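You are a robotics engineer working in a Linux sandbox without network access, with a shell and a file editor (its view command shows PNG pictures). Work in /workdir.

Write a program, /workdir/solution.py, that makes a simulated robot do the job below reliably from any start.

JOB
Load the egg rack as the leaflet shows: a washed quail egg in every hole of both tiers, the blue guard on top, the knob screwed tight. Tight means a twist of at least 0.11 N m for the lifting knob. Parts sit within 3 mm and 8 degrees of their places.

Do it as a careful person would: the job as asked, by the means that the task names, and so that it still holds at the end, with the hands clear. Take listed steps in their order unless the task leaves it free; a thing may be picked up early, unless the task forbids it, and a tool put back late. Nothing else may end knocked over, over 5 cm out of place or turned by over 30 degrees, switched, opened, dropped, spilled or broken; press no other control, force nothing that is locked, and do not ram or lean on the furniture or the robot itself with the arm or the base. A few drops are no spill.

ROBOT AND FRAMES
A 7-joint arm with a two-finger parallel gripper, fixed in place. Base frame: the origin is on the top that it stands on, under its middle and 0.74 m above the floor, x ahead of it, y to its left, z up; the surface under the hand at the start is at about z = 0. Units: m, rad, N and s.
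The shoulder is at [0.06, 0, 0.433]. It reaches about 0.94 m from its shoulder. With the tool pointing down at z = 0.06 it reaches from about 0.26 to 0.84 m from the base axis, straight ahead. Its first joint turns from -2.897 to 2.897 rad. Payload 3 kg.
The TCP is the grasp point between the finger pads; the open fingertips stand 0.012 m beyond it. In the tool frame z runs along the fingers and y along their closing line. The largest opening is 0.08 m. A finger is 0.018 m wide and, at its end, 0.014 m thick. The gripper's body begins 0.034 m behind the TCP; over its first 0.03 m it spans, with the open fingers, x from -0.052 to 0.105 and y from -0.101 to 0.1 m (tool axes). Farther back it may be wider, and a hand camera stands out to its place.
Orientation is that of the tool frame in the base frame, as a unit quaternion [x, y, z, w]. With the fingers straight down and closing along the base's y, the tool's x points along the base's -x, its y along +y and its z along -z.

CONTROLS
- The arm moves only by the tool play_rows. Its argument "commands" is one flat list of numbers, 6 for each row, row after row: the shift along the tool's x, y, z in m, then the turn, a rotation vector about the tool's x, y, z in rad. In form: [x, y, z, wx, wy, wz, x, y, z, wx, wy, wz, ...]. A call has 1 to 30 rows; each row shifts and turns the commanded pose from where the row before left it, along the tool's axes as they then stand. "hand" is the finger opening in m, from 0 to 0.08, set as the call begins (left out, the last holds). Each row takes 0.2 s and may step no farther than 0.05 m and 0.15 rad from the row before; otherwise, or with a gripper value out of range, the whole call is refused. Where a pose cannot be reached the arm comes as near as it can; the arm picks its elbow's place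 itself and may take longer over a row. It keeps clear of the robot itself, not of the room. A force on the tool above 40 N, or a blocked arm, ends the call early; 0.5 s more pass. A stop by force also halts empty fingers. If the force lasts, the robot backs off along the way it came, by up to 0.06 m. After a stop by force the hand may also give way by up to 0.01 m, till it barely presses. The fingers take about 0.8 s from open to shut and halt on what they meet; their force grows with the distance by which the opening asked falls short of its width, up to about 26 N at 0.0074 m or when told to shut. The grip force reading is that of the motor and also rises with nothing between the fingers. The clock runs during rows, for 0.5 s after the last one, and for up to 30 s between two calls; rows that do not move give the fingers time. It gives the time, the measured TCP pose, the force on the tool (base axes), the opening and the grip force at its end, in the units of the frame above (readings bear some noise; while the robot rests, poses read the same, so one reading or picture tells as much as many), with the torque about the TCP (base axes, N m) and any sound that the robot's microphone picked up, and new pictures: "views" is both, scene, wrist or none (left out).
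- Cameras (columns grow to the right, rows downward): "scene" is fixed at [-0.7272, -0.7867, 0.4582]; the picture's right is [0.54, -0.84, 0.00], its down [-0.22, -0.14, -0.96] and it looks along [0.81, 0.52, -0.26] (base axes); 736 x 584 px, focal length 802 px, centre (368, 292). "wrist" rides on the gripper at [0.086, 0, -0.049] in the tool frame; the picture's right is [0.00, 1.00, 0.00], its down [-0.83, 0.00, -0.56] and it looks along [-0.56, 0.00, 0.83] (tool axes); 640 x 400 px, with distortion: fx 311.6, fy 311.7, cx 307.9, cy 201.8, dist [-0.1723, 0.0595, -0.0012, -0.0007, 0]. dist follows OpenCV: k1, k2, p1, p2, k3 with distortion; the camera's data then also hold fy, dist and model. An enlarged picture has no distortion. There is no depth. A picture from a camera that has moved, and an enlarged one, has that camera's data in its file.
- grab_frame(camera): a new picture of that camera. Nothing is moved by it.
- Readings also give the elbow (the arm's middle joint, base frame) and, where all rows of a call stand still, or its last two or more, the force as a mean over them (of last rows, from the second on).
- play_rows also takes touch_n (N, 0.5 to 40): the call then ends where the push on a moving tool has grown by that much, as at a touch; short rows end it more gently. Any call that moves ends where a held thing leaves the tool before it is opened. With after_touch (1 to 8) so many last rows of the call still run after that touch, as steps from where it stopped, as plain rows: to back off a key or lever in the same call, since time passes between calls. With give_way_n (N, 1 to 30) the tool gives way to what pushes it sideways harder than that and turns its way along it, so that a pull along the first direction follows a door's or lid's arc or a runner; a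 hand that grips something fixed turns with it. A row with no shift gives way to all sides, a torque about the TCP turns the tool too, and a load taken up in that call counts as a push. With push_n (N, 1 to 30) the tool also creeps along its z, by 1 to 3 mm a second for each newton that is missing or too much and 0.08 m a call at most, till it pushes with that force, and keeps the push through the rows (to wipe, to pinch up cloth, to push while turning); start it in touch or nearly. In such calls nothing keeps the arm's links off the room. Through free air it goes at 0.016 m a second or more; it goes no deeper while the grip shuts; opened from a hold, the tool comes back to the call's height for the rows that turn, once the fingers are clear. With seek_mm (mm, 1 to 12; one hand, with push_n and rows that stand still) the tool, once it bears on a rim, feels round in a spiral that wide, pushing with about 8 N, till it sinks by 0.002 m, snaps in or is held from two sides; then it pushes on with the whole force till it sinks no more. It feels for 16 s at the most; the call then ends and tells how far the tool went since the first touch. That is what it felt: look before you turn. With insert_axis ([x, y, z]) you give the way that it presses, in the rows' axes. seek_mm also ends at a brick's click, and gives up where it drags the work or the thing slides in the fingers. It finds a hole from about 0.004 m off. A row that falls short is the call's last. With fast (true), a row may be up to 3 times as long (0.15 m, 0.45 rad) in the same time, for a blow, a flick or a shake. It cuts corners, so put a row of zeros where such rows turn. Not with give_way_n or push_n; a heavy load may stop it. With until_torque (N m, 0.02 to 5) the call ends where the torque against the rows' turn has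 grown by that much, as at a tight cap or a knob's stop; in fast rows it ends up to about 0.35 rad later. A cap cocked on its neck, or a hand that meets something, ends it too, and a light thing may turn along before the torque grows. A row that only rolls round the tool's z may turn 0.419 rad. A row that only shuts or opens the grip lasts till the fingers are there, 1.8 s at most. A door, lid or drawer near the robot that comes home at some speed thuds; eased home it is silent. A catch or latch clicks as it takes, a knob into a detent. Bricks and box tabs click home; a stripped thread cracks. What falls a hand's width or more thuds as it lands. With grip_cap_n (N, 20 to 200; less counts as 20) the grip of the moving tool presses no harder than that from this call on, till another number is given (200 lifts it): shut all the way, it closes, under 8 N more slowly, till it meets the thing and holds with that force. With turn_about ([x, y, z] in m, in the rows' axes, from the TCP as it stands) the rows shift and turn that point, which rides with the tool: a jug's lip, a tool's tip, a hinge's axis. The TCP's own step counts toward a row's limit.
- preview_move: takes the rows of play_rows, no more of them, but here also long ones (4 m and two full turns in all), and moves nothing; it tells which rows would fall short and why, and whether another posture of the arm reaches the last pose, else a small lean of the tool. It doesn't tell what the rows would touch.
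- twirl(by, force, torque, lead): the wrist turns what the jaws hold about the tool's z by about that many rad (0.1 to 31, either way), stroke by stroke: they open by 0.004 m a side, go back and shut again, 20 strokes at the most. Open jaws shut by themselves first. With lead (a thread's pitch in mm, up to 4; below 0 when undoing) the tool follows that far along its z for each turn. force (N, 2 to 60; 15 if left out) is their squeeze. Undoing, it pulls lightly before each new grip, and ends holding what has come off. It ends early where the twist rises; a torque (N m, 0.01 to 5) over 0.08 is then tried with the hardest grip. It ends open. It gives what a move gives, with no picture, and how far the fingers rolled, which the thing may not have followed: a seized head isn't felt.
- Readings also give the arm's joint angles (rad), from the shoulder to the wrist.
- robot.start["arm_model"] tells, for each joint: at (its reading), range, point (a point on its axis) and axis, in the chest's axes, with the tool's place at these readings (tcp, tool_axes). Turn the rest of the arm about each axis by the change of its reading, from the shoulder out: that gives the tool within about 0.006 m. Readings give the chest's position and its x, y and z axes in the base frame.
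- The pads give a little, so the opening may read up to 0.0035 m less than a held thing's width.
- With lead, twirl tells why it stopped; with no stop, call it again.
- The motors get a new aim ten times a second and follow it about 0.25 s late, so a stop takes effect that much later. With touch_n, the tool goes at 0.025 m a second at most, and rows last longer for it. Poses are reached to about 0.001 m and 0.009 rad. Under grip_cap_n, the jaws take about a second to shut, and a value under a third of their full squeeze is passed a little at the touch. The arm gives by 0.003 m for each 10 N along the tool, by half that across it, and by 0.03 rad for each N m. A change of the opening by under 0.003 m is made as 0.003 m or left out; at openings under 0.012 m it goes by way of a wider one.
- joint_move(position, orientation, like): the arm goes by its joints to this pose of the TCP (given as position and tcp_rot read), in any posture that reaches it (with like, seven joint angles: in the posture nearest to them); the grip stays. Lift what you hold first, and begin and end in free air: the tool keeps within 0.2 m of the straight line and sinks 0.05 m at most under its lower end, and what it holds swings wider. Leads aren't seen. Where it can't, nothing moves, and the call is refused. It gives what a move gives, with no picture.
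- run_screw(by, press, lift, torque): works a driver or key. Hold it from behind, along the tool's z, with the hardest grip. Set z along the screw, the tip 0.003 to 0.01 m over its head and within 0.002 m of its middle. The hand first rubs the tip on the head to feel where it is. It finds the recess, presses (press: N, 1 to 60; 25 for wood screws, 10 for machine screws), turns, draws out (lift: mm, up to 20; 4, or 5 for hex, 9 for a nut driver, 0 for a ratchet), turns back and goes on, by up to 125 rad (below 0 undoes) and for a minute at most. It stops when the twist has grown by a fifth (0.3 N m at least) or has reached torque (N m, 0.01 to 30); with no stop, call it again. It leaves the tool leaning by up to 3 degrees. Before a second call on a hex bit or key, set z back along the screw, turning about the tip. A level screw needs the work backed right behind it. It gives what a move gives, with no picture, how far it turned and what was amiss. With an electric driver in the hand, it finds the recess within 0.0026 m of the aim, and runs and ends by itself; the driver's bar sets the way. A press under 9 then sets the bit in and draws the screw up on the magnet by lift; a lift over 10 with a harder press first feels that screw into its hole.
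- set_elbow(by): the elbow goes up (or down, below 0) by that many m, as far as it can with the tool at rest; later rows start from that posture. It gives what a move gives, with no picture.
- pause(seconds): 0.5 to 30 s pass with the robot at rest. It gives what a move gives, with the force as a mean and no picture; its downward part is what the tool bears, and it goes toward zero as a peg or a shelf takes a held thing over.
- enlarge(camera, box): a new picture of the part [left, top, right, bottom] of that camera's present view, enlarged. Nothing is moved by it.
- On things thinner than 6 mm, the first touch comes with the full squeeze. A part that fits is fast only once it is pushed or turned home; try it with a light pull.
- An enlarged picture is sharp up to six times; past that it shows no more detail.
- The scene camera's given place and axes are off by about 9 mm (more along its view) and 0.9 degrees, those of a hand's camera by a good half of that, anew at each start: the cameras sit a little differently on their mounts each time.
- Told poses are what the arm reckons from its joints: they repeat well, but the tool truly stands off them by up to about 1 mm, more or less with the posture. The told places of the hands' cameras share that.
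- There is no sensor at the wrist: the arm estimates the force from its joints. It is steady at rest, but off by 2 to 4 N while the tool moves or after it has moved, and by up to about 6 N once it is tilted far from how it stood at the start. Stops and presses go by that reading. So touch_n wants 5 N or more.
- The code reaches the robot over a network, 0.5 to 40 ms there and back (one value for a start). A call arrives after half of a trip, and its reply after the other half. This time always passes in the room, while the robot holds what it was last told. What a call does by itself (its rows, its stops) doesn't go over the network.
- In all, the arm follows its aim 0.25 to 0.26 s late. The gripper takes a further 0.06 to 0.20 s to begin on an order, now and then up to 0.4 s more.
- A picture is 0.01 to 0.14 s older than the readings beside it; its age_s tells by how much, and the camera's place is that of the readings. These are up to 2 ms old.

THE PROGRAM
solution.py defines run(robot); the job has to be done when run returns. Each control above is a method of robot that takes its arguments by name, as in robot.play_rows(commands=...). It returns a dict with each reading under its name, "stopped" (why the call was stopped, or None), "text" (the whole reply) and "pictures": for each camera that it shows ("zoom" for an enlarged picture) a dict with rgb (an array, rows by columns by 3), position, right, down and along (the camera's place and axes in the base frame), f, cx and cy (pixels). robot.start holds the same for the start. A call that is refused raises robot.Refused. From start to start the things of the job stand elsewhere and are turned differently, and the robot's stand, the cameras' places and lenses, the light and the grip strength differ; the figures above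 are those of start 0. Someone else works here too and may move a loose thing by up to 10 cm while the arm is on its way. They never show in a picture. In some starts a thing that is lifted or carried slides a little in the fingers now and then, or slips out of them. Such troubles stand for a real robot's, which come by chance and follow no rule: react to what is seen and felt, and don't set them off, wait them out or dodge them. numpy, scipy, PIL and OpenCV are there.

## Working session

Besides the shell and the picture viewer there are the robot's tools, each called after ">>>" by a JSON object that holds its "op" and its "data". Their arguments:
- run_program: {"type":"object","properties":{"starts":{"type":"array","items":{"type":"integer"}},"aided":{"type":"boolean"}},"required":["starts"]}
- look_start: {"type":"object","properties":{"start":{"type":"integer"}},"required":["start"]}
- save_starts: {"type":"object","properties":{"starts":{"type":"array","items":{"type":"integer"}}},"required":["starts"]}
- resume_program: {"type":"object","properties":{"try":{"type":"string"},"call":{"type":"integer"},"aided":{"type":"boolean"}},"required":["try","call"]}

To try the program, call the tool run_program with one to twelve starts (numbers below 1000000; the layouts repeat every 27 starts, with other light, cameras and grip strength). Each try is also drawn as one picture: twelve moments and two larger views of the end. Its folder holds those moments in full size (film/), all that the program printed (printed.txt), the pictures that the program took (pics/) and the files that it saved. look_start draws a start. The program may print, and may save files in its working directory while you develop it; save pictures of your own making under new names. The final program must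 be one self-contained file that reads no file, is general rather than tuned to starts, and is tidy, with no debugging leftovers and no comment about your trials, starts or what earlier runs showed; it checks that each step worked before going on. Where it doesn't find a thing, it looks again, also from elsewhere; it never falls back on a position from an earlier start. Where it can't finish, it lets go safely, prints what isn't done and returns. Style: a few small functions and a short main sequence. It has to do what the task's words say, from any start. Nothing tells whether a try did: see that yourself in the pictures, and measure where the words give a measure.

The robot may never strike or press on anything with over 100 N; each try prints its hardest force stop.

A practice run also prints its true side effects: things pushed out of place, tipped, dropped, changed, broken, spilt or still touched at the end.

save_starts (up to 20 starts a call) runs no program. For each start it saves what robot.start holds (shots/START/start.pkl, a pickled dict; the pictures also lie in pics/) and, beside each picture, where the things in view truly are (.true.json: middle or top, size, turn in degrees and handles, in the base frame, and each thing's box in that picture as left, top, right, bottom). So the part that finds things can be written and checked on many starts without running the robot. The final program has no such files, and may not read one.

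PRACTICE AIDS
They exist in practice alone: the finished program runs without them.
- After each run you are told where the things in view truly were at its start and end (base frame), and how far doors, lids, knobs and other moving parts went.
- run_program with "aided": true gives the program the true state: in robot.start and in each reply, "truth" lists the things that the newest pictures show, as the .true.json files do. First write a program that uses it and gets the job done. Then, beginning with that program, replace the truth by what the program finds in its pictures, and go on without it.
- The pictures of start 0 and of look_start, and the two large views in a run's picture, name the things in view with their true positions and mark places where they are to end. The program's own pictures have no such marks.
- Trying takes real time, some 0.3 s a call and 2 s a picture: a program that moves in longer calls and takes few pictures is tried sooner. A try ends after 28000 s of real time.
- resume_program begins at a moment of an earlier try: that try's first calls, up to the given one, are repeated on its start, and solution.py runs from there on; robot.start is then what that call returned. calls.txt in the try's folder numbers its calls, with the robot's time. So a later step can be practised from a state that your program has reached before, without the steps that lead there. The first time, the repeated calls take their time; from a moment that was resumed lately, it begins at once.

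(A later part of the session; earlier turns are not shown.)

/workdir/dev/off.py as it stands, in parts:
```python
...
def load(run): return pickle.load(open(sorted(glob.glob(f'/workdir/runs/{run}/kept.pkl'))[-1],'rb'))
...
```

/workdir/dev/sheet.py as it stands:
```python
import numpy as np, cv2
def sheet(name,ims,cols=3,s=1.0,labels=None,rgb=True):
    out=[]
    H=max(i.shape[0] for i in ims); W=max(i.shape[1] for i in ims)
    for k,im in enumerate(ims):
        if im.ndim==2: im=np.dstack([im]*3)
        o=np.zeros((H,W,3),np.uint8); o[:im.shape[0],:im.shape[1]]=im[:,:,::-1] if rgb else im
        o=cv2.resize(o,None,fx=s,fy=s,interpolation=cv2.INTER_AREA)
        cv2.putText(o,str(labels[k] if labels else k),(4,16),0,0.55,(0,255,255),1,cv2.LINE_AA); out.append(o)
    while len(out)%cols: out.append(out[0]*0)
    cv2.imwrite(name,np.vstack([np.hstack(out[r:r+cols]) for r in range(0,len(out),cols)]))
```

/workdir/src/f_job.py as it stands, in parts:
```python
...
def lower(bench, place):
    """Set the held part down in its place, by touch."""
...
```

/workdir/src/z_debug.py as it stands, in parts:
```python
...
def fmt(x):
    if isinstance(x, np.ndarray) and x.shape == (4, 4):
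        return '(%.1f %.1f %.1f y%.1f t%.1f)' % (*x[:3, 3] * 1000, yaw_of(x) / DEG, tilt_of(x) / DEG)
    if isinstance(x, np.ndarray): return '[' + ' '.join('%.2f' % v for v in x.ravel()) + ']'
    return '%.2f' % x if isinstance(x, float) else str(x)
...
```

```bash
cd /workdir && cat src/e_cell.py
```

```text
# ---------------------------------------------------------------- knowing where things are

WORK_MIDDLE, WORK_SPAN = np.array([0.38, 0.05]), 0.62
YAWS = np.arange(36) * 10 * DEG


def find(shape, views, middle, span, cell=0.002, count=1, besides=(), yaws=None):
    taken = [(thing.pose[:2, 3], 0.07 if thing.shape.period else 0.02) for thing in besides]
    poses = search(shape, views, middle, span, cell, count, yaws, taken)
    if len(poses) < count:
        raise Trouble("can't find the " + shape.name)
    return [Thing(shape, pose) for pose in poses]


class Bench:
    """The robot, with what it knows of the things round it."""

    def __init__(self, robot):
        self.robot, self.arm = robot, Arm(robot)
        picture = robot.start["pictures"]["wrist"]
        axes = Rotation.from_matrix(np.column_stack([picture[k] for k in ("right", "down", "along")]))
        self.mount = inv(self.arm.pose) @ frame(picture["position"], axes.as_rotvec())      # the camera on the tool
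        self.lens = View(picture, self.arm.pose, self.arm.opening, self.mount)
        self.wanted = [GUARD, TIER, TIER, SPACER, KNOB] + [EGG] * 12
        self.loose, self.scenery = [], []
        self.rack, self.mounted = None, []      # the poses of mounted parts are in the rack's frame
        self.post_yaw = 0.0
        self.held = None                        # and that of a held part in the tool's

    def planner(self, opening=None, without=None):
        things = [thing for thing in [self.rack, *self.loose, *self.scenery] if thing and thing is not without]
        return Planner(self.arm, things, opening or self.arm.opening, self.held and self.held.bulk())

    def travel(self, posture):
        for joints in self.planner().route(posture):
            self.check(self.arm.swing(joints))

    def check(self, stopped):
        if stopped:
            raise Trouble("the arm was stopped: " + stopped)

    def picture(self, thing=None, margin=0.0, masked=True):
        """A view from where the hand is: the whole one, or enlarged round a thing."""
        self.arm.note(self.robot.pause(seconds=0.5))
        if thing is None:
            picture = self.robot.grab_frame(camera="wrist")["pictures"]["wrist"]
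        else:
            camera = self.arm.pose @ self.mount
            points = apply(thing.pose, thing.shape.outline(apply(inv(thing.pose), camera[:3, 3]))[:, 0])
            pixels = self.lens.pixels(points[:, None] + polar(margin, YAWS[::4]), camera).reshape(-1, 2)
            size = np.array(self.lens.free.shape[::-1])
            low, high = np.clip(pixels.min(0) - 6, 0, size - size // 6), np.clip(pixels.max(0) + 6, 0, size)
            box = np.r_[low, np.maximum(high, low + size // 6)].astype(int).tolist()
            picture = self.robot.enlarge(camera="wrist", box=box)["pictures"]["zoom"]
        view = View(picture, self.arm.pose, self.arm.opening, self.mount)
        if self.held and masked:
            bulk = self.held.bulk()
            view.hide(apply(self.arm.pose, bulk[:, None, :3] + (bulk[:, 3, None, None] + 0.002)
                            * np.vstack([np.eye(3), -np.eye(3)])).reshape(-1, 3))
        keep(view, picture, self) #DBG
        return view

    def face(self, point, distances, turns, rays=((0, 0, 1),)):
        """Go where the camera has the point on one of its rays, with the tool turned in one of these ways."""
        spots = [apply(self.mount, distance * np.array(ray) / np.linalg.norm(ray))
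                 for distance in distances for ray in rays]
        costs, postures = self.planner().rate([[shifted(turn, point - apply(turn, spot))]
                                               for spot in spots for turn in turns])
        costs += 0.1 * np.repeat(np.arange(len(spots)), len(turns))
        if np.isfinite(costs.min()):
            self.travel(postures[costs.argmin()])
        return np.isfinite(costs.min())

    def views_round(self, thing, height, stations):
        """Enlarged views of a thing, each from about one station: bearing, lean (degrees) and distance."""
        point = apply(thing.pose, height * UP)
        outward = np.arctan2(*(point[:2] - SHOULDER)[::-1])
        for bearing, lean, distance in stations:
            turns = [attitude(outward + (bearing + off) * DEG, (lean + more) * DEG)
                     for off in (-25, 0, 25) for more in (-8, 8)]
            if self.face(point, (distance, distance + 0.05, distance + 0.1), turns):
                yield self.picture(thing, 0.012)

    def fan(self):
        """Views of the whole top, from high above."""
        for azimuth in np.array([80, 40, 0, -40, -80]) * DEG * (1 if self.arm.pose[1, 3] > 0 else -1):
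            goal = shifted(attitude(azimuth, 15 * DEG), polar(0.33, azimuth, 0.5) + np.r_[SHOULDER, 0])
            self.travel(self.arm.inverse(goal[None], np.array([[azimuth, 0, 0, 2.2, 0, 1.2, 0]]), 20)[0][0])
            yield self.picture()

    def overview(self, point, bearing=0):
        """A whole view from above a point."""
        outward = np.arctan2(*(point[:2] - SHOULDER)[::-1]) + bearing * DEG
        turns = [attitude(outward + off * DEG, lean * DEG) for off in (-25, 0, 25) for lean in (8, 20)]
        self.face(np.r_[point[:2], 0.02], (0.44, 0.52), turns, [(0, -0.18, 1)])
        return self.picture()

    def get_bearings(self):
        """Find the rack, the tray and the leaflet, and check the camera's mount by views of one tier."""
        views = list(self.fan())
        guard, = find(GUARD, views, WORK_MIDDLE, WORK_SPAN, 0.003)
        tiers = find(TIER, views, guard.pose[:2, 3], 0.3, count=2, besides=[guard])
        self.rack, = find(rack_shape([]), views, guard.pose[:2, 3], 0.4, besides=[guard, *tiers], yaws=[0])
        between = (tiers[0].pose[:3, 3] + tiers[1].pose[:3, 3]) / 2
        tray, = find(TRAY, views, between, 0.16, 0.004, yaws=np.arange(0, np.pi, 2 * DEG))
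        if apply(inv(tray.pose), between)[0] > 0:
            tray.pose = tray.pose @ frame(turn=np.pi * UP)
        leaflet, = find(LEAFLET, views, self.rack.pose[:3, 3] + 0.25 * tray.pose[:3, 0], 0.22, 0.005,
                        yaws=yaw_of(tray.pose) + np.arange(-24, 25, 2) * DEG)
        board, = find(BOARD, views, 1.8 * self.rack.pose[:3, 3] - 0.8 * tray.pose[:3, 3], 0.25, 0.004,
                      yaws=yaw_of(tray.pose) + np.arange(-24, 25, 2) * DEG)
        wall = Thing(WALL, upright(leaflet.pose[:2, 3], 0.0, yaw_of(board.pose)))
        self.scenery, self.loose = [tray, board, leaflet, wall], [guard, *tiers]
        self.refit_scenery(views)
        tier = min(tiers, key=lambda thing: abs(np.linalg.norm(thing.pose[:2, 3] - SHOULDER) - 0.45))
        close = list(self.views_round(tier, 0.003, ((-90, 40, 0.17), (-40, 0, 0.25), (0, 40, 0.28),
                                                    (40, 0, 0.18), (90, 40, 0.19), (170, 5, 0.19))))
        self.mount = self.mount @ mount_error_from(tier, close)
        for view in views:
            view.camera = view.tool @ self.mount
        self.refit_scenery(views)

    def refit_scenery(self, views):
        for thing in self.scenery[:3]:
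            thing.pose, match = fit(thing.shape, thing.pose, views, windows=(0.02, 0.012, 0.008, 0.005))
            log('scenery', thing.shape.name, thing.pose, match) #DBG
            mark(views, thing) #DBG

    def take_stock(self):
        """Find all the parts that are still to go on."""
        tray, board = (thing.pose[:3, 3] for thing in self.scenery[:2])
        views = [self.overview(tray), self.overview(board)]
        found = []
        for shape in dict.fromkeys(self.wanted):
            found += find(shape, views, *((board, 0.2) if shape is EGG else (tray, 0.2)),
                          count=self.wanted.count(shape), besides=[self.rack, *found])
        self.loose = found
        for thing in found: #DBG
            log('stock', thing.shape.name, thing.pose) #DBG
            mark(views, thing) #DBG

    def measure_post(self):
        """Find the rack's place and the turn of its hexagon, from several sides."""
        rack = self.rack
        views = list(self.views_round(rack, 0.1, [(bearing, 0, 0.17) for bearing in (-70, 0, 70)]))
        poses = search(rack.shape, views, rack.pose[:3, 3], 0.02, 0.001, yaws=[0])
        if len(views) < 2 or not poses:
            raise Trouble("can't make out the rack's post")
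        pose = fit(rack.shape, poses[0], views)[0]
        pose = scan(rack.shape, [pose @ frame(turn=yaw * UP) for yaw in np.arange(60) * DEG], views, 0.0001)
        rack.pose, match = fit(rack.shape, pose, views, windows=(0.0007, 0.0005, 0.0003, 0.0003))
        log('post', rack.pose, match) #DBG
        mark(views, rack) #DBG
        if match < 0.4:
            raise Trouble("can't make out the rack's post")
        self.post_yaw = yaw_of(rack.pose)

    def sight(self, thing):
        """Measure a thing that stands in front of the camera. Tells if it is about where it was thought."""
        view = self.picture(thing, 0.025)
        yaws = [yaw_of(thing.pose)] if thing is self.rack else None
        for pose in search(thing.shape, [view], thing.pose[:3, 3], 0.014, 0.001, yaws=yaws):
            pose = upright(pose[:2, 3], pose[2, 3], yaw_of(thing.pose)
                           + wrapped(yaw_of(pose) - yaw_of(thing.pose), thing.shape.period or 1e-9))
            pose, match = fit(thing.shape, scan(thing.shape, round_about(pose, 0.006), [view], 0.0005), [view],
                              LEVEL[:2] if thing is self.rack and not self.mounted else LEVEL)
            log('sight', thing.shape.name, pose, 'match', match, 'moved', apart(pose, thing.pose) * 1000) #DBG
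            mark([view], Thing(thing.shape, pose)) #DBG
            if match > 0.45:
                thing.pose = pose
                return True
        return False

    def measure_held(self):
        """See how the part lies in the fingers."""
        shape, tool = self.held.shape, self.arm.pose
        view = self.picture(Thing(shape, tool @ self.held.pose), 0.008, masked=False)
        tool = view.tool
        pose = tool @ self.held.pose
        ray = apply(pose, shape.height / 2 * UP) - view.camera[:3, 3]
        across = np.cross(ray, tool[:3, 1]) / np.linalg.norm(ray)
        ways = ANY_WAY if shape.period else 0.002 * np.c_[[across], np.zeros((1, 3))]
        slid = scan(shape, [shifted(pose, a * across) for a in np.arange(-0.008, 0.008, 0.0003)], [view], 0.0002)
        pose, match = max((fit(shape, guess, [view], ways, FINE[0 if shape.period else 2:]) for guess in (pose, slid)),
                          key=lambda result: result[1])
        change = inv(tool) @ pose @ inv(self.held.pose) #DBG
        log('held', shape.name, 'shift', ((inv(tool) @ pose)[:3, 3] - self.held.pose[:3, 3]) * 1000, 'turn', Rotation.from_matrix(change[:3, :3]).as_rotvec() / DEG, 'match', match, 'width', self.arm.opening * 1000) #DBG
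        mark([view], Thing(shape, pose)) #DBG
        if match < 0.3:
            raise Trouble("can't make out the " + shape.name + " in the hand")
        self.held.pose = inv(tool) @ pose
```

```bash
cd /workdir && cat src/f_job.py src/z_debug.py
```

```text
# ---------------------------------------------------------------- handling

def grasp_at(shape, pose, yaw, lean):
    """The tool's pose for gripping an upright part."""
    turn = attitude(yaw, lean)
    pads = pose[:3, 3] + UP * (shape.tips + 0.009 * (np.cos(lean) + abs(np.sin(lean))))
    return shifted(turn, pads - apply(turn, PAD))


def backed(tool, distance):
    return tool @ frame((0, 0, -distance))


def picking_way(shape, pose, grasp):
    """In along the fingers, up, and out from under the arm's plate."""
    away = np.r_[pose[:2, 3] - np.clip(pose[:2, 3], *STAND), 0]
    gap = np.linalg.norm(away) + 1e-9
    out = away / gap * max(0, np.linalg.norm(shape.bulk[:, :2], axis=1).max() + 0.03 - gap)
    return [backed(grasp, 0.08), backed(grasp, 0.02), grasp,
            shifted(grasp, 0.04 * UP), shifted(grasp, 0.04 * UP + out), shifted(grasp, 0.08 * UP + out)]


def placing_way(shape, place, grip):
    """Down from over the post, and back along the fingers."""
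    seat = place @ inv(grip)
    rise = (0.125 if shape is EGG else STUD_TOP + 0.012) - place[2, 3]
    return [shifted(seat, rise * UP), shifted(seat, rise / 2 * UP), seat, backed(seat, 0.02), backed(seat, 0.045)]


def places_for(bench, shape, slot):
    """The poses in which a part may go into a slot of the rack."""
    turns = bench.post_yaw + np.arange(6) * SIXTH if shape.period else YAWS
    return [frame(apply(bench.rack.pose, slot), turn * UP) for turn in turns]


def rate_placing(bench, shape, slot, grip):
    ways = [placing_way(shape, place, grip) for place in places_for(bench, shape, slot)]
    return bench.planner(shape.width + 0.005).rate(ways)


def choose_grasp(bench, shape, slot, leans):
    """The part, and the way to take it, that is clearest both where it lies and at the rack."""
    best = (np.inf,)
    for lean in np.array(leans) * DEG:
        turns = np.arange(12) * 30 * DEG if shape.period else YAWS[::2]
        placing = [rate_placing(bench, shape, slot, inv(grasp_at(shape, np.eye(4), turn, lean)))[0].min() + extra
                   for turn, extra in zip(turns[:2 if shape.period else 1], (0, 0.3))]
        placing = np.resize(placing, len(turns)) + 2 * abs(lean - leans[0] * DEG)
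        for part in (thing for thing in bench.loose if thing.shape is shape and placing.min() < best[0]):
            yaws = turns + yaw_of(part.pose)
            ways = [picking_way(shape, part.pose, grasp_at(shape, part.pose, yaw, lean)) for yaw in yaws]
            costs, postures = bench.planner(shape.width + 0.012, without=part).rate(ways)
            costs += placing
            k = costs.argmin()
            if costs[k] < best[0]:
                best = (costs[k], part, turns[k], lean, postures[k], placing[k])
    log('grasp', shape.name, *([best[0], best[5], best[1].pose, 'yaw', best[2] / DEG, 'lean', best[3] / DEG, best[4]] if len(best) > 1 else ['none'])) #DBG
    if len(best) == 1:
        raise Trouble("there is no clear way to take the " + shape.name)
    return best[1:5]


def pick(bench, shape, slot, leans):
    arm = bench.arm
    part, turn, lean, posture = choose_grasp(bench, shape, slot, leans)
    bench.travel(posture)
    if not bench.sight(part):
        raise Trouble("the " + shape.name + " is not where it was")
    way = picking_way(shape, part.pose, grasp_at(shape, part.pose, yaw_of(part.pose) + turn, lean))
    if not arm.reaches(way):
        raise Trouble("the " + shape.name + " is out of reach")
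    bench.check(arm.move(backed(way[2], 0.055), backed(way[2], 0.03), step=0.015, hand=shape.width + 0.012))
    bench.check(arm.move(way[2], step=0.005, touch_n=10))
    log('  at grasp', (arm.pose[:3, 3] - way[2][:3, 3]) * 1000, arm.force) #DBG
    grip = inv(arm.pose) @ part.pose
    grip[1, 3] -= apply(grip, shape.height / 2 * UP)[1]
    arm.grip(0.0, grip_cap_n=20 if shape is EGG else 200)
    log('  gripped', arm.opening * 1000, arm.force) #DBG
    if abs(arm.opening - shape.width + 0.001) > 0.003:
        raise Trouble("the fingers missed the " + shape.name)
    bench.loose.remove(part)
    bench.held = Thing(shape, grip)
    bench.check(arm.move(*way[3:], step=0.015))
    bench.measure_held() #DBG


def bring(bench, slot):
    """Carry the held part over its slot, and measure it and the rack there. Gives its place."""
    arm, shape = bench.arm, bench.held.shape
    costs, postures = rate_placing(bench, shape, slot, bench.held.pose)
    k = costs.argmin()
    log('place', costs[k], postures[k]) #DBG
    if not np.isfinite(costs[k]):
        raise Trouble("there is no clear way to put the " + shape.name + " on")
    if shape is TIER:
        above = arm.forward(postures[k][None])[0][0]
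        bench.face(apply(bench.rack.pose, 0.12 * UP), (0.17, 0.22), [shifted(above, -above[:3, 3])],
                   [(0, -0.45, 1), (0.6, -0.4, 1), (-0.6, -0.4, 1)])
    else:
        bench.travel(postures[k])
    if not bench.sight(bench.rack):
        raise Trouble("the rack is not where it was")
    if shape is TIER:
        bench.travel(postures[k])
    bench.measure_held()
    return places_for(bench, shape, slot)[k]


def let_go(bench, place):
    arm, shape = bench.arm, bench.held.shape
    arm.grip(shape.width + (0.005 if shape is EGG else 0.012))
    bench.held = None
    bench.wanted.remove(shape)
    if shape.period:
        bench.rack.pose = upright(bench.rack.pose[:2, 3], 0.0, bench.post_yaw)
    bench.mounted.append(Thing(shape, inv(bench.rack.pose) @ place))
    bench.rack.shape = rack_shape(bench.mounted)
    bench.check(arm.move(backed(arm.pose, 0.015), step=0.005) or arm.move(backed(arm.pose, 0.03)))


def lower(bench, place):
    """Set the held part down in its place, by touch."""
    arm, shape = bench.arm, bench.held.shape
    above, _, seat, *_ = placing_way(shape, place, bench.held.pose)
    bench.check(arm.move(above, step=0.01))
    if shape is EGG:
        bench.check(arm.move(shifted(seat, 0.008 * UP), step=0.015))
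    stopped = arm.move(shifted(seat, -0.0005 * UP), step=0.004, touch_n=8)
    log('  lowered', (arm.pose[:3, 3] - seat[:3, 3]) * 1000, arm.force, bool(stopped)) #DBG
    if arm.pose[2, 3] > seat[2, 3] + 0.003:
        raise Trouble("the " + shape.name + " does not go down")


def screw(bench, place):
    arm = bench.arm
    above, _, seat, *_ = placing_way(KNOB, place, bench.held.pose)
    bench.check(arm.move(above, step=0.01))
    stopped = arm.move(shifted(seat, 0.005 * UP), step=0.002, touch_n=5)
    log('  knob down', (arm.pose[:3, 3] - seat[:3, 3]) * 1000, arm.force, stopped) #DBG
    for _ in range(4):
        reply = arm.note(bench.robot.twirl(by=31, torque=0.16, lead=1.0))
        log('  twirl', (arm.pose[:3, 3] - seat[:3, 3]) * 1000, reply['text']) #DBG
        if reply['stopped']:
            break


def set_down(bench, xy, z):
    """Stand the held part on a free spot."""
    arm, part = bench.arm, bench.held
    places = [upright(xy, z, yaw) for yaw in YAWS[::2]]
    ways = [picking_way(part.shape, place, place @ inv(part.pose))[::-1] for place in places]
    costs, postures = bench.planner(part.shape.width + 0.012).rate(ways)
    if not np.isfinite(costs.min()):
        raise Trouble("there is no clear way to set the " + part.shape.name + " down")
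    way = ways[costs.argmin()]
    bench.travel(postures[costs.argmin()])
    bench.check(arm.move(*way[1:3], step=0.015))
    arm.move(shifted(way[3], -0.002 * UP), step=0.004, touch_n=6)
    arm.grip(part.shape.width + 0.012)
    bench.held = None
    bench.loose.append(Thing(part.shape, places[costs.argmin()]))
    bench.check(arm.move(*way[4:], step=0.015))


def put_on(bench, shape, slot, leans):
    for _ in range(3):
        try:
            if not bench.held:
                pick(bench, shape, slot, leans)
            if shape is KNOB and tilt_of(bench.held.pose) > 0.1:
                set_down(bench, apply(bench.scenery[0].pose, (0.0, 0.07, 0))[:2], TRAY_TOP)
                pick(bench, shape, slot, leans)
            place = bring(bench, slot)
            (screw if shape is KNOB else lower)(bench, place)
            return let_go(bench, place)
        except Trouble as trouble:
            log('TROUBLE', str(trouble)) #DBG
            bench.picture() #DBG
            if bench.held and abs(bench.arm.opening - shape.width + 0.001) > 0.004:
                bench.held = None
            if not bench.held:
                bench.arm.grip(shape.width + 0.012)
            bench.arm.move(shifted(bench.arm.pose, max(0, 0.17 - bench.arm.pose[2, 3]) * UP), step=0.015)
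            if not bench.held:
                bench.take_stock()
    raise Trouble("the " + shape.name + " is not on")


def fill_tier(bench, level):
    outward = np.arctan2(*(bench.rack.pose[:2, 3] - SHOULDER)[::-1])
    last = round((outward - yaw_of(bench.rack.pose)) / SIXTH)
    for hole in range(last + 1, last + 7):
        put_on(bench, EGG, polar(HOLE_CIRCLE, hole * SIXTH, level + EGG_IN_TIER), (0, 10, 20, 30, 45))


def run(robot):
    bench = Bench(robot)
    bench.arm.move(shifted(bench.arm.pose, (0.42 - bench.arm.pose[2, 3]) * UP))
    bench.get_bearings()
    bench.take_stock()
    bench.measure_post()
    put_on(bench, TIER, LOWER_SEAT * UP, (45,))
    fill_tier(bench, LOWER_SEAT)
    put_on(bench, SPACER, SPACER_SEAT * UP, (45, 40))
    put_on(bench, TIER, UPPER_SEAT * UP, (45, 0))
    fill_tier(bench, UPPER_SEAT)
    put_on(bench, GUARD, GUARD_SEAT * UP, (0,))
    put_on(bench, KNOB, KNOB_SEAT * UP, (0, 40))
    bench.overview(bench.rack.pose[:3, 3])




import pickle, time, traceback
KEPT, STATE, T0 = [], {}, time.time()
def fmt(x):
    if isinstance(x, np.ndarray) and x.shape == (4, 4):
        return '(%.1f %.1f %.1f y%.1f t%.1f)' % (*x[:3, 3] * 1000, yaw_of(x) / DEG, tilt_of(x) / DEG)
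    if isinstance(x, np.ndarray): return '[' + ' '.join('%.2f' % v for v in x.ravel()) + ']'
    return '%.2f' % x if isinstance(x, float) else str(x)
LINES = []
def log(*a):
    LINES.append('%3d ' % STATE.get('calls', 0) + ' '.join(map(fmt, a)))
def keep(view, picture, bench):
    view.index = len(KEPT)
    KEPT.append(dict(picture=dict(picture, rgb=cv2.imencode('.png', picture['rgb'])[1]), tool=view.tool, opening=bench.arm.opening, mount=bench.mount,
                     free=cv2.imencode('.png', view.free)[1], marks=[], call=STATE.get('calls', 0), mounted=[(t.shape.name, t.pose) for t in bench.mounted],
                     held=bench.held and (bench.held.shape.name, bench.held.pose.copy()), truth=STATE.get('truth')))
    STATE['bench'] = bench
def mark(views, thing):
    for v in views: KEPT[v.index]['marks'].append((thing.shape.name, thing.pose.copy()))
    LINES[-1] += ' pic ' + ','.join(str(v.index) for v in views)
class Spy:
    def __init__(s, robot): s.r, s.start, s.Refused = robot, robot.start, robot.Refused
    def __getattr__(s, name):
        def call(**k):
            STATE['calls'] = STATE.get('calls', 0) + 1
            try: reply = getattr(s.r, name)(**k)
            except s.r.Refused as e:
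                log('REFUSED', name, str(e)); raise
            if reply.get('truth'): STATE['truth'] = reply['truth']
            extra = [l for l in reply['text'].split('\n') if l.split(':')[0] not in ('time', 'position', 'tcp_rot', 'wrist_force', 'ft_torque', 'grip_width', 'gripper_force', 'joint angles', 'elbow', 'chest position', 'chest axes', "joints allow a turn about the tool's z of", 'taken', 'every row is in reach', 'mean force') and name not in ('enlarge', 'pause') and not l.startswith('truth')]
            if reply['stopped'] or extra: log('NOTE', name, str(extra or reply['stopped']).replace('the force on the tool changed by as much as was asked', 'touch').split('; the commanded')[0], np.array(reply.get('position', [0])) * 1000)
            if name == 'joint_move' and abs(np.array(reply['joint angles']) - k['like']).max() > 0.25: log('POSTURE', np.array(k['like']), np.array(reply['joint angles']))
            STATE['time'] = reply.get('time', STATE.get('time'))
            return reply
        return call
real_run = run
def run(robot):
    try: real_run(Spy(robot))
    except Exception:
        log(traceback.format_exc()); print(traceback.format_exc()[-120:])
    b = STATE.get('bench')
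    open('log.txt', 'w').write('\n'.join(LINES) + '\n')
    pickle.dump(dict(kept=KEPT, start={k: v for k, v in robot.start.items()}), open('kept.pkl', 'wb'))
    print('mounted', b and len(b.mounted), 'real %.0f s, cpu %.0f s' % (time.time() - T0, time.process_time()))
```

```bash
cd /workdir && cat dev/off.py dev/pics.py dev/hand.py dev/sum.py dev/lg.sh; ls runs | tail -20; ls runs/011_start0; head -c 2500 runs/011_start0/log.txt
```

```text
import sys,pickle,time,json,glob; sys.path.insert(0,'/workdir/dev')
from sheet import sheet
for f in sorted(glob.glob('/workdir/src/[a-z]_*.py')): exec(compile(open(f).read(),f,'exec'))
np.set_printoptions(precision=2,suppress=True,linewidth=160)
def log(*a): print(' '.join(map(fmt,a)))
def mark(*a): pass
SH={s.name:s for s in (TIER,GUARD,SPACER,KNOB,EGG,TRAY,BOARD,LEAFLET)}
def tool(p,q): return frame(p,Rotation.from_quat(q).as_rotvec())
def overlay(view,things,s=1,mask=False):
    im=cv2.resize(np.clip(view.rgb,0,255).astype(np.uint8),None,fx=s,fy=s,interpolation=cv2.INTER_CUBIC)
    if mask: im[cv2.resize(view.free,None,fx=s,fy=s)==0,1]=160
    for sh,pose in things:
        for u in view.strokes(sh,pose)[1]: cv2.circle(im,tuple((((u+.5)*s-.5)*16).astype(int)),14,(0,255,0) if sh.name in('spacer',) else (255,0,0),-1,cv2.LINE_AA,4)
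    return im
def load(run): return pickle.load(open(sorted(glob.glob(f'/workdir/runs/{run}/kept.pkl'))[-1],'rb'))
def view_of(k,err=None):
    v=View(dict(k['picture'],rgb=cv2.imdecode(k['picture']['rgb'],-1)),k['tool'],k['opening'],k['mount'] if err is None else err)
    v.free=cv2.imdecode(k['free'],-1); return v
def shape_of(k,name): return rack_shape([Thing(SH[n],p) for n,p in k['mounted']]) if name=='rack' else SH[name]
class Fake:
    def __init__(s,start): s.start=start
exec(open('/workdir/dev/off.py').read())
# pics.py run i,j,k [cols] [scale]
K=load(sys.argv[1])['kept']; idx=[int(i) for i in sys.argv[2].split(',')]
sheet('/workdir/v/a.png',[overlay(view_of(K[i]),[(shape_of(K[i],n),p) for n,p in K[i]['marks']]) for i in idx],int(sys.argv[3]) if len(sys.argv)>3 else 3,float(sys.argv[4]) if len(sys.argv)>4 else 1,idx)
exec(open('/workdir/dev/off.py').read())
# hand.py run i,j,k [cols] [half size mm]: in-hand pictures, laid on one plane through the pads
K=load(sys.argv[1])['kept']; ims=[]; idx=[int(i) for i in sys.argv[2].split(',')]
H=float(sys.argv[4])/1e3 if len(sys.argv)>4 else 0.024
for i in idx:
    k=K[i]; v=view_of(k); T=k['tool']
    t=np.linspace(-H,H,300); a,b=np.meshgrid(t,t); up=np.array([0.517,0,0.856])
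    P=np.array([0,0,0.005])+a[...,None]*[0,1,0]-b[...,None]*up
    im=v.sample(v.rgb,v.pixels(apply(T,P))).clip(0,255).astype(np.uint8); im=(255*(im/255)**0.7).astype(np.uint8)
    im[150,::3]=(0,255,255); im[::3,150]=(0,255,255)
    for n,p in k['marks']:
        if k['held'] and n==k['held'][0]:
            Q=apply(inv(T)@p,v.strokes(SH[n],p)[0]); c=apply(inv(T),v.camera[:3,3]); nrm=np.cross(up,[0,1,0]); o=np.array([0,0,0.005])
            Q=c+(Q-c)*(((o-c)@nrm)/((Q-c)@nrm))[:,None]-o
            for x,y in zip(Q[:,1],-Q@up): cv2.circle(im,(int((x+H)/2/H*299*16),int((y+H)/2/H*299*16)),14,(255,0,0),-1,cv2.LINE_AA,4)
    ims.append(im)
sheet('/workdir/v/a.png',ims,int(sys.argv[3]),1,idx)
exec(open('/workdir/dev/off.py').read())
import os,re
# sum.py RUNGLOB : one line for each part
for d in sorted(glob.glob('/workdir/runs/'+sys.argv[1])):
    print('==',os.path.basename(d)); out=''
    for l in open(d+'/log.txt'):
        l=l.rstrip(); w=l[4:].split()
        if 'Traceback' in l: break
        if not w or w[0] in ('search','stock','scenery','at','NOTE') and not (w[0]=='NOTE' and 'touch' not in l): continue
        if w[0]=='grasp' and len(w)>4:
            print(out); out='%s %s c%s/%s l%s'%(l[:3],w[1],w[2],w[3],l.split('lean ')[1].split('.')[0])
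        elif w[0]=='sight': out+=' |%s m%s d%s'%(w[1][:2],l.split('match ')[1][:4],l.split('moved ')[1].split()[0][:-1])
        elif w[0]=='gripped': out+=' w'+w[1][:-1]
        elif w[0]=='held':
            sh=np.array(re.findall(r'\[(.*?)\]',l)[0].split(),float); tu=np.array(re.findall(r'\[(.*?)\]',l)[1].split(),float)
            out+=' |h%s%s m%s p%s'%(str(sh.round(1).tolist()).replace(' ',''),' t%.1f'%np.linalg.norm(tu) if np.linalg.norm(tu)>0.01 else '',l.split('match ')[1][:4],w[-1])
        elif w[0]=='place': out+=' q5 %s'%w[6]
        elif w[0]=='lowered': out+=' |z%s%s'%(w[3][:-2],'T' if w[-1]=='True' else '')
        else: out+='\n    '+l[:230]+'\n'
    print(out)
#!/bin/bash
# lg.sh RUNDIRGLOB [pattern]
for d in /workdir/runs/$1; do echo "== $(basename $d)"; grep -v '  search\|stock\|scenery' $d/log.txt | grep -E "${2:-.}" | cut -c1-${3:-170}; done
003_start0
004_start14
005_start14
006_start20
006_start3
007_start18
008_start18
008_start20
008_start3
009_start20
009_start3
010_start20
011_start0
011_start1
011_start2
011_start5
011_start6
011_start7
calls.txt
film
film.png
kept.pkl
log.txt
pics
printed.txt
solution.py
 16   search guard 0.66 (242.0 -268.0 10.0 y45.0 t0.0)
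 16   search tier 0.87 (32.0 -280.0 10.0 y45.0 t0.0)
 16   search tier 0.82 (150.0 -170.0 10.0 y45.0 t0.0)
 16   search rack 0.51 (330.5 -95.5 0.0 y0.0 t0.0)
 16   search tray 0.71 (137.3 -274.7 0.0 y134.0 t0.0)
 16   search leaflet 0.59 (386.1 -358.4 0.0 y-32.0 t0.0)
 16   search egg board 0.84 (467.1 97.9 0.0 y-44.0 t0.0)
 16 scenery tray (132.8 -273.7 0.0 y-46.7 t0.0) 0.61 pic 0,1,2,3,4
 16 scenery egg board (465.2 93.3 0.0 y-45.0 t0.0) 0.62 pic 0,1,2,3,4
 16 scenery leaflet (388.1 -348.4 0.0 y-31.8 t0.0) 0.53 pic 0,1,2,3,4
 39   search tier 0.66 (38.0 -283.0 10.0 y45.0 t0.0)
 39   search tier 0.73 (39.0 -283.0 10.0 y45.0 t0.0)
 39   search tier 0.79 (34.0 -281.0 10.0 y45.0 t0.0)
 39   search tier 0.73 (28.0 -283.0 10.0 y45.0 t0.0)
 39   search tier 0.75 (30.0 -284.0 10.0 y45.0 t0.0)
 39   search tier 0.80 (31.0 -290.0 10.0 y45.0 t0.0)
 39 calib rms 0.14 6 [0.82 3.93 2.27] [-0.10 -0.03 0.07]
 39 scenery tray (135.9 -276.3 0.0 y-46.9 t0.0) 0.88 pic 0,1,2,3,4
 39 scenery egg board (472.3 92.6 0.0 y-45.1 t0.0) 0.94 pic 0,1,2,3,4
 39 scenery leaflet (389.6 -353.0 0.0 y-31.8 t0.0) 0.63 pic 0,1,2,3,4
 47   search guard 0.76 (243.9 -274.3 10.0 y45.0 t0.0)
 47   search tier 0.86 (33.9 -284.3 10.0 y45.0 t0.0)
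 47   search tier 0.78 (149.9 -176.3 10.0 y45.0 t0.0)
 47   search spacer 0.42 (189.7 -358.5 10.0 y0.0 t0.0)
 47   search knob 0.69 (150.5 -417.7 10.0 y0.0 t0.0)
 47   search egg 0.27 (378.6 74.9 13.0 y0.0 t0.0)
 47   search egg 0.27 (452.6 74.9 13.0 y0.0 t0.0)
 47   search egg 0.26 (526.6 74.9 13.0 y0.0 t0.0)
 47   search egg 0.26 (452.6 0.9 13.0 y0.0 t0.0)
 47   search egg 0.23 (416.6 38.9 13.0 y0.0 t0.0)
 47   search egg 0.23 (452.6 150.9 13.0 y0.0 t0.0)
 47   search egg 0.23 (488.6 38.9 13.0 y0.0 t0.0)
 47   search egg 0.21 (524.6 148.9 13.0 y0.0 t0.0)
 47   search egg 0.20 (414.6 110.9 13.0 y0.0 t0.0)
 47   search egg 0.20 (488.6 112.9 13.0 y0.0 t0.0)
 47   search egg 0.18 (486.6 186.9 13.0 y0.0 t0.0)
 47   search egg 0.18 (560.6 112.9 13.0 y0.0 t0.0)
 47 stock guard (243.9 -274.3 10.0 y45.0 t0.0) pic 11,12
 47 stock tier (33.9 -284.3 10.0 y45.0 t0.0) pic 11,12
 47 stock tier (149.9 -176.3 10.0 y45.0 t0.0) pic 11,12
 47 stock spacer (189.7 -358.5 10.0 y0.0 t0.0) pic 11,12
 47 stock knob (150.5 -417.7 10.0 y0.0 t0.0) pic 11,12
 47 stock egg (378.6 74.9 13.0 y0.0 t0.0) pic 11,12
 47 stock egg (452.6 74.9 13.0 y0.0 t0.0) pic 11,12
 47 stock egg (526.6 74.9 13.0 y0.0 t0.0) pic 11,12
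 47 stock egg (452.
```

```bash
cd /workdir && grep -n -E "tier|TROUBLE|lowered|NOTE" runs/011_start0/log.txt | tail -40 | cut -c1-220; python3 dev/pics.py runs/011_start0 17,18,19,22 2 1.0
```

```text
2: 16   search tier 0.87 (32.0 -280.0 10.0 y45.0 t0.0)
3: 16   search tier 0.82 (150.0 -170.0 10.0 y45.0 t0.0)
11: 39   search tier 0.66 (38.0 -283.0 10.0 y45.0 t0.0)
12: 39   search tier 0.73 (39.0 -283.0 10.0 y45.0 t0.0)
13: 39   search tier 0.79 (34.0 -281.0 10.0 y45.0 t0.0)
14: 39   search tier 0.73 (28.0 -283.0 10.0 y45.0 t0.0)
15: 39   search tier 0.75 (30.0 -284.0 10.0 y45.0 t0.0)
16: 39   search tier 0.80 (31.0 -290.0 10.0 y45.0 t0.0)
22: 47   search tier 0.86 (33.9 -284.3 10.0 y45.0 t0.0)
23: 47   search tier 0.78 (149.9 -176.3 10.0 y45.0 t0.0)
39: 47 stock tier (33.9 -284.3 10.0 y45.0 t0.0) pic 11,12
40: 47 stock tier (149.9 -176.3 10.0 y45.0 t0.0) pic 11,12
57: 60 grasp tier 1.76 1.49 (33.9 -284.3 10.0 y45.0 t0.0) yaw 240.00 lean 45.00 [-1.52 0.57 -0.01 2.31 -0.18 1.05 -0.07]
58: 64   search tier 0.84 (33.9 -285.3 10.0 y45.0 t0.0)
59: 64 sight tier (34.0 -285.3 10.0 y43.1 t0.0) match 0.99 moved 1.01 pic 16
62: 71 held tier shift [-0.15 -0.03 0.17] turn [-0.24 0.11 -0.01] match 0.92 width 20.30 pic 17
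66: 82 held tier shift [-0.39 -0.82 1.16] turn [0.14 -0.42 1.88] match 0.55 width 20.30 pic 19
67: 84 NOTE play_rows ["stopped in row 10: touch [341.30 -101.80 149.40]
68: 84   lowered [-0.84 -0.79 92.07] [-3.40 -1.50 0.00] True
69: 84 TROUBLE the tier does not go down
73: 95 held tier shift [0.85 0.01 1.35] turn [-0.03 0.51 0.28] match 0.47 width 20.30 pic 22
74: 97 NOTE play_rows ["stopped in row 3: touch [341.80 -101.20 177.10]
75: 97   lowered [-0.57 0.56 119.38] [0.50 -1.70 -0.30] True
76: 97 TROUBLE the tier does not go down
80:110 held tier shift [-0.61 -0.26 -3.10] turn [-0.09 0.42 0.26] match 0.48 width 20.30 pic 25
81:112 NOTE play_rows ["stopped in row 2: touch [339.20 -102.60 177.40]
82:112   lowered [-0.34 -0.32 121.44] [-0.90 -2.40 -0.50] True
83:112 TROUBLE the tier does not go down
93:<run_path>.Trouble: the tier is not onTraceback (most recent call last):
  File "/workdir/dev/pics.py", line 3, in <module>
    K=load(sys.argv[1])['kept']; idx=[int(i) for i in sys.argv[2].split(',')]
      ~~~~^^^^^^^^^^^^^
  File "<string>", line 15, in load
IndexError: list index out of range
```

```bash
cd /workdir && python3 dev/pics.py 011_start0 17,18,19,22 2 1.0
```

```text
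(no output)
```

View /workdir/v/a.png

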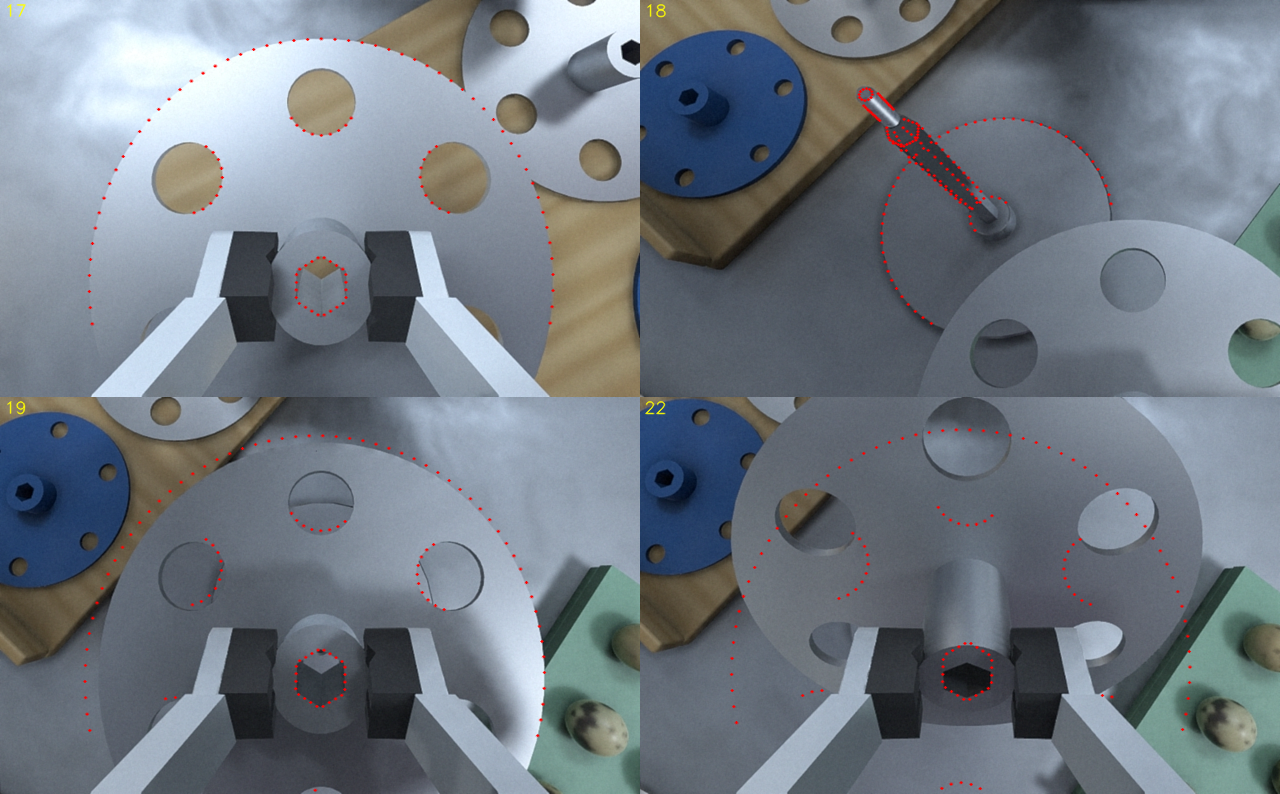

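```bash
cd /workdir && python3 dev/pics.py 011_start0 20,21 2 1.0; cp v/a.png v/b.png; sed -n '/grasp tier/,$p' runs/011_start6/log.txt | grep -v 'search\|stock' | head -30 | cut -c1-200; python3 dev/pics.py 011_start6 17,19,20,21,22,25 3 0.7
```

```text
 52 grasp tier 1.73 1.50 (252.1 -91.0 10.0 y30.0 t0.0) yaw 300.00 lean 45.00 [-0.48 0.48 0.01 2.52 0.04 0.93 0.01]
 55 sight tier (252.5 -91.3 10.0 y30.9 t0.0) match 0.99 moved 0.51 pic 16
 58   at grasp [0.25 -0.23 0.05] [1.80 1.70 0.70]
 59   gripped 20.30 [1.60 1.90 0.60]
 62 held tier shift [-0.28 0.25 -0.62] turn [0.13 0.16 -0.03] match 0.97 width 20.30 pic 17
 62 place 1.62 [0.64 0.21 -0.09 2.62 -0.81 0.96 -0.33]
 68 sight rack (382.2 88.5 0.0 y30.4 t0.0) match 0.70 moved 0.66 pic 18
 71 held tier shift [0.19 0.71 3.05] turn [0.86 1.45 -0.93] match 0.36 width 20.00 pic 19
 73 NOTE play_rows ["stopped in row 17: touch [382.20 91.30 121.70]
 73   lowered [-0.93 -0.29 62.92] [2.10 6.80 -0.80] True
 73 TROUBLE the tier does not go down
 76 place 1.58 [0.63 0.20 -0.09 2.62 -0.79 0.95 -0.34]
 79 TROUBLE the rack is not where it was
 82 place 1.59 [0.63 0.20 -0.09 2.62 -0.79 0.95 -0.34]
 85 TROUBLE the rack is not where it was
 88 Traceback (most recent call last):
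  File "solution.py", line 1124, in run
    try: real_run(Spy(robot))
         ~~~~~~~~^^^^^^^^^^^^
  File "solution.py", line 1076, in run
    put_on(bench, TIER, LOWER_SEAT * UP, (45,))
    ~~~~~~^^^^^^^^^^^^^^^^^^^^^^^^^^^^^^^^^^^^^
  File "solution.py", line 1060, in put_on
    raise Trouble("the " + shape.name + " is not on")
<run_path>.Trouble: the tier is not on
Traceback (most recent call last):
  File "/workdir/dev/pics.py", line 4, in <module>
    sheet('/workdir/v/a.png',[overlay(view_of(K[i]),[(shape_of(K[i],n),p) for n,p in K[i]['marks']]) for i in idx],int(sys.argv[3]) if len(sys.argv)>3 else 3,float(sys.argv[4]) if len(sys.argv)>4 else 1,idx)
                                              ~^^^
IndexError: list index out of range
```

View /workdir/v/b.png

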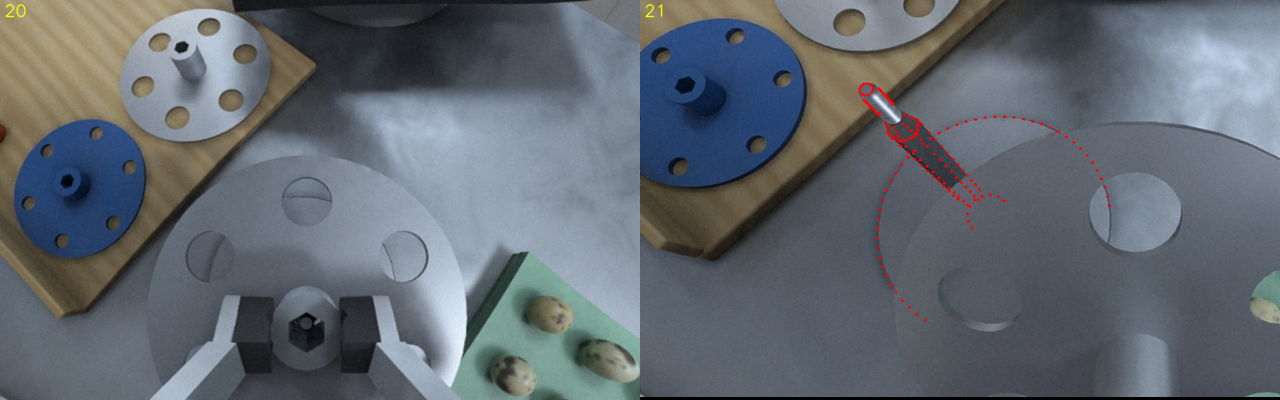

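View /workdir/v/a.png

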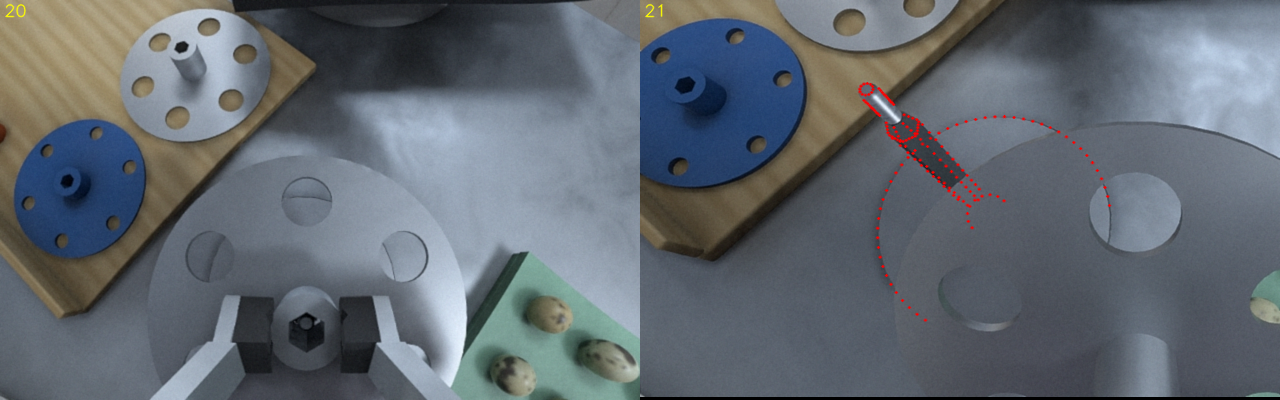

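```bash
cd /workdir && python3 dev/pics.py 011_start6 17,19,20,21,22 3 0.7
```

```text
(no output)
```

View /workdir/v/a.png

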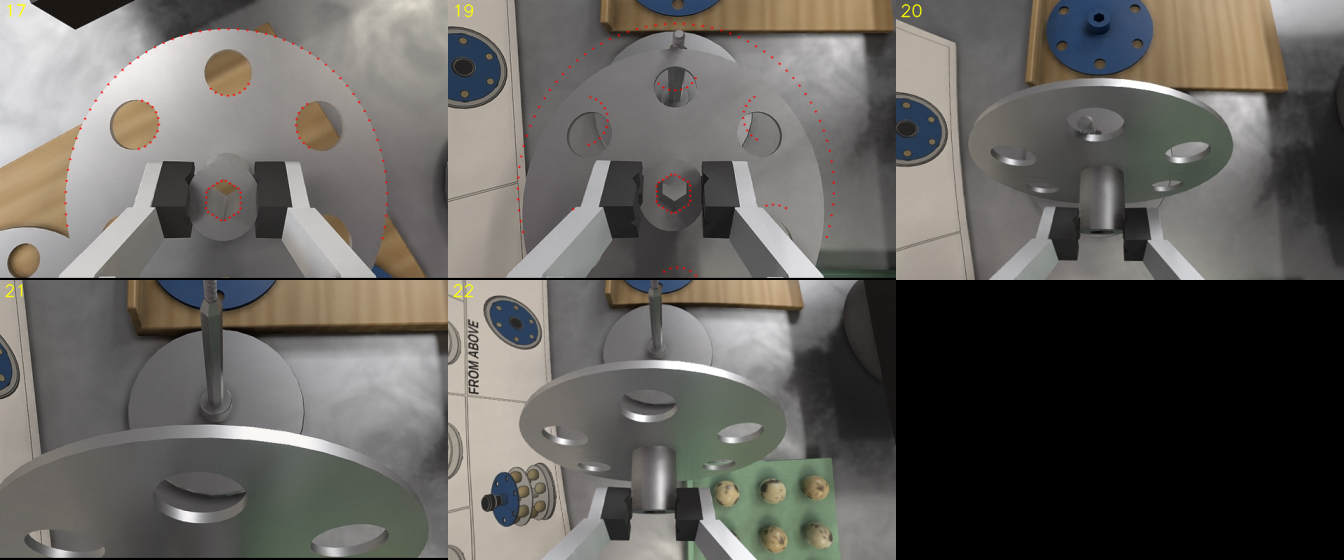

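```bash
cd /workdir && cat > /tmp/t.py <<'E'
exec(open('/workdir/dev/off.py').read())
K=load('011_start6')['kept']
for i in range(11,len(K)):
    k=K[i]; print(i,k['call'],fmt(k['tool']))
    for t in k['truth']:
        if 'egg' not in t.get('name','').lower() or 'rack' in t.get('name',''): 
            if any(s in t['name'] for s in ('foot','tier')): print('    ',{a:b for a,b in t.items() if a not in('box','size','handles')})
E
python3 /tmp/t.py | cut -c1-200; sed -n 62,76p runs/011_start6/calls.txt | cut -c1-260
```

```text
11 39 (339.2 -191.7 383.7 y146.6 t19.8)
     {'name': 'egg rack foot', 'centre': [0.382, 0.089, 0.067], 'yaw': 91.0, 'tilt': 0, 'foot_top_z': [0.0, 0.134]}
12 43 (289.3 319.7 384.7 y-125.0 t20.2)
     {'name': 'egg rack foot', 'centre': [0.382, 0.089, 0.067], 'yaw': 91.0, 'tilt': 0, 'foot_top_z': [0.0, 0.134]}
13 46 (371.1 78.4 192.4 y149.7 t8.1)
     {'name': 'egg rack foot', 'centre': [0.382, 0.089, 0.067], 'yaw': 91.0, 'tilt': 0, 'foot_top_z': [0.0, 0.134]}
14 49 (374.5 77.6 191.9 y-165.3 t7.8)
     {'name': 'egg rack foot', 'centre': [0.382, 0.089, 0.067], 'yaw': 91.0, 'tilt': 0, 'foot_top_z': [0.0, 0.134]}
15 52 (377.5 80.3 191.8 y-120.3 t7.9)
     {'name': 'egg rack foot', 'centre': [0.382, 0.089, 0.067], 'yaw': 91.0, 'tilt': 0, 'foot_top_z': [0.0, 0.134]}
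16 55 (302.6 -120.1 99.7 y150.3 t44.9)
     {'name': 'egg rack foot', 'centre': [0.382, 0.089, 0.067], 'yaw': 91.0, 'tilt': 0, 'foot_top_z': [0.0, 0.134]}
17 62 (254.0 -92.5 122.5 y150.7 t45.1)
     {'name': 'egg rack foot', 'centre': [0.382, 0.089, 0.067], 'yaw': 91.0, 'tilt': 0, 'foot_top_z': [0.0, 0.134]}
18 68 (385.5 210.2 166.0 y-90.0 t44.8)
     {'name': 'egg rack foot', 'centre': [0.382, 0.089, 0.067], 'yaw': 91.0, 'tilt': 0, 'foot_top_z': [0.0, 0.134]}
19 71 (382.6 92.0 179.9 y-90.0 t44.6)
     {'name': 'egg rack foot', 'centre': [0.385, 0.037, 0.077], 'yaw': 75.0, 'tilt': 11, 'foot_top_z': [-0.002, 0.156]}
20 75 (382.1 90.9 121.7 y-91.1 t43.6)
     {'name': 'egg rack foot', 'centre': [0.388, 0.047, 0.07], 'yaw': 75.0, 'tilt': 3, 'foot_top_z': [-0.001, 0.14]}
21 79 (388.1 207.3 169.7 y-91.1 t43.6)
     {'name': 'egg rack foot', 'centre': [0.389, 0.05, 0.067], 'yaw': 75.0, 'tilt': 0, 'foot_top_z': [0.0, 0.134]}
22 81 (388.1 207.3 169.7 y-91.1 t43.6)
     {'name': 'egg rack foot', 'centre': [0.389, 0.05, 0.067], 'yaw': 75.0, 'tilt': 0, 'foot_top_z': [0.0, 0.134]}
23 85 (388.3 208.7 169.1 y-91.1 t43.6)
     {'name': 'egg rack foot', 'centre': [0.389, 0.05, 0.067], 'yaw': 75.0, 'tilt': 0, 'foot_top_z': [0.0, 0.134]}
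24 87 (388.3 208.7 169.1 y-91.1 t43.6)
     {'name': 'egg rack foot', 'centre': [0.389, 0.05, 0.067], 'yaw': 75.0, 'tilt': 0, 'foot_top_z': [0.0, 0.134]}
62 86.8 s enlarge
63 88.3 s joint_move
64 90.0 s joint_move
65 91.8 s joint_move
66 92.9 s joint_move
67 93.9 s pause
68 93.9 s enlarge
69 95.2 s joint_move
70 96.2 s pause
71 96.2 s enlarge
72 97.1 s play_rows
73 101.0 s play_rows
74 102.0 s pause
75 102.0 s grab_frame
76 103.3 s play_rows
```

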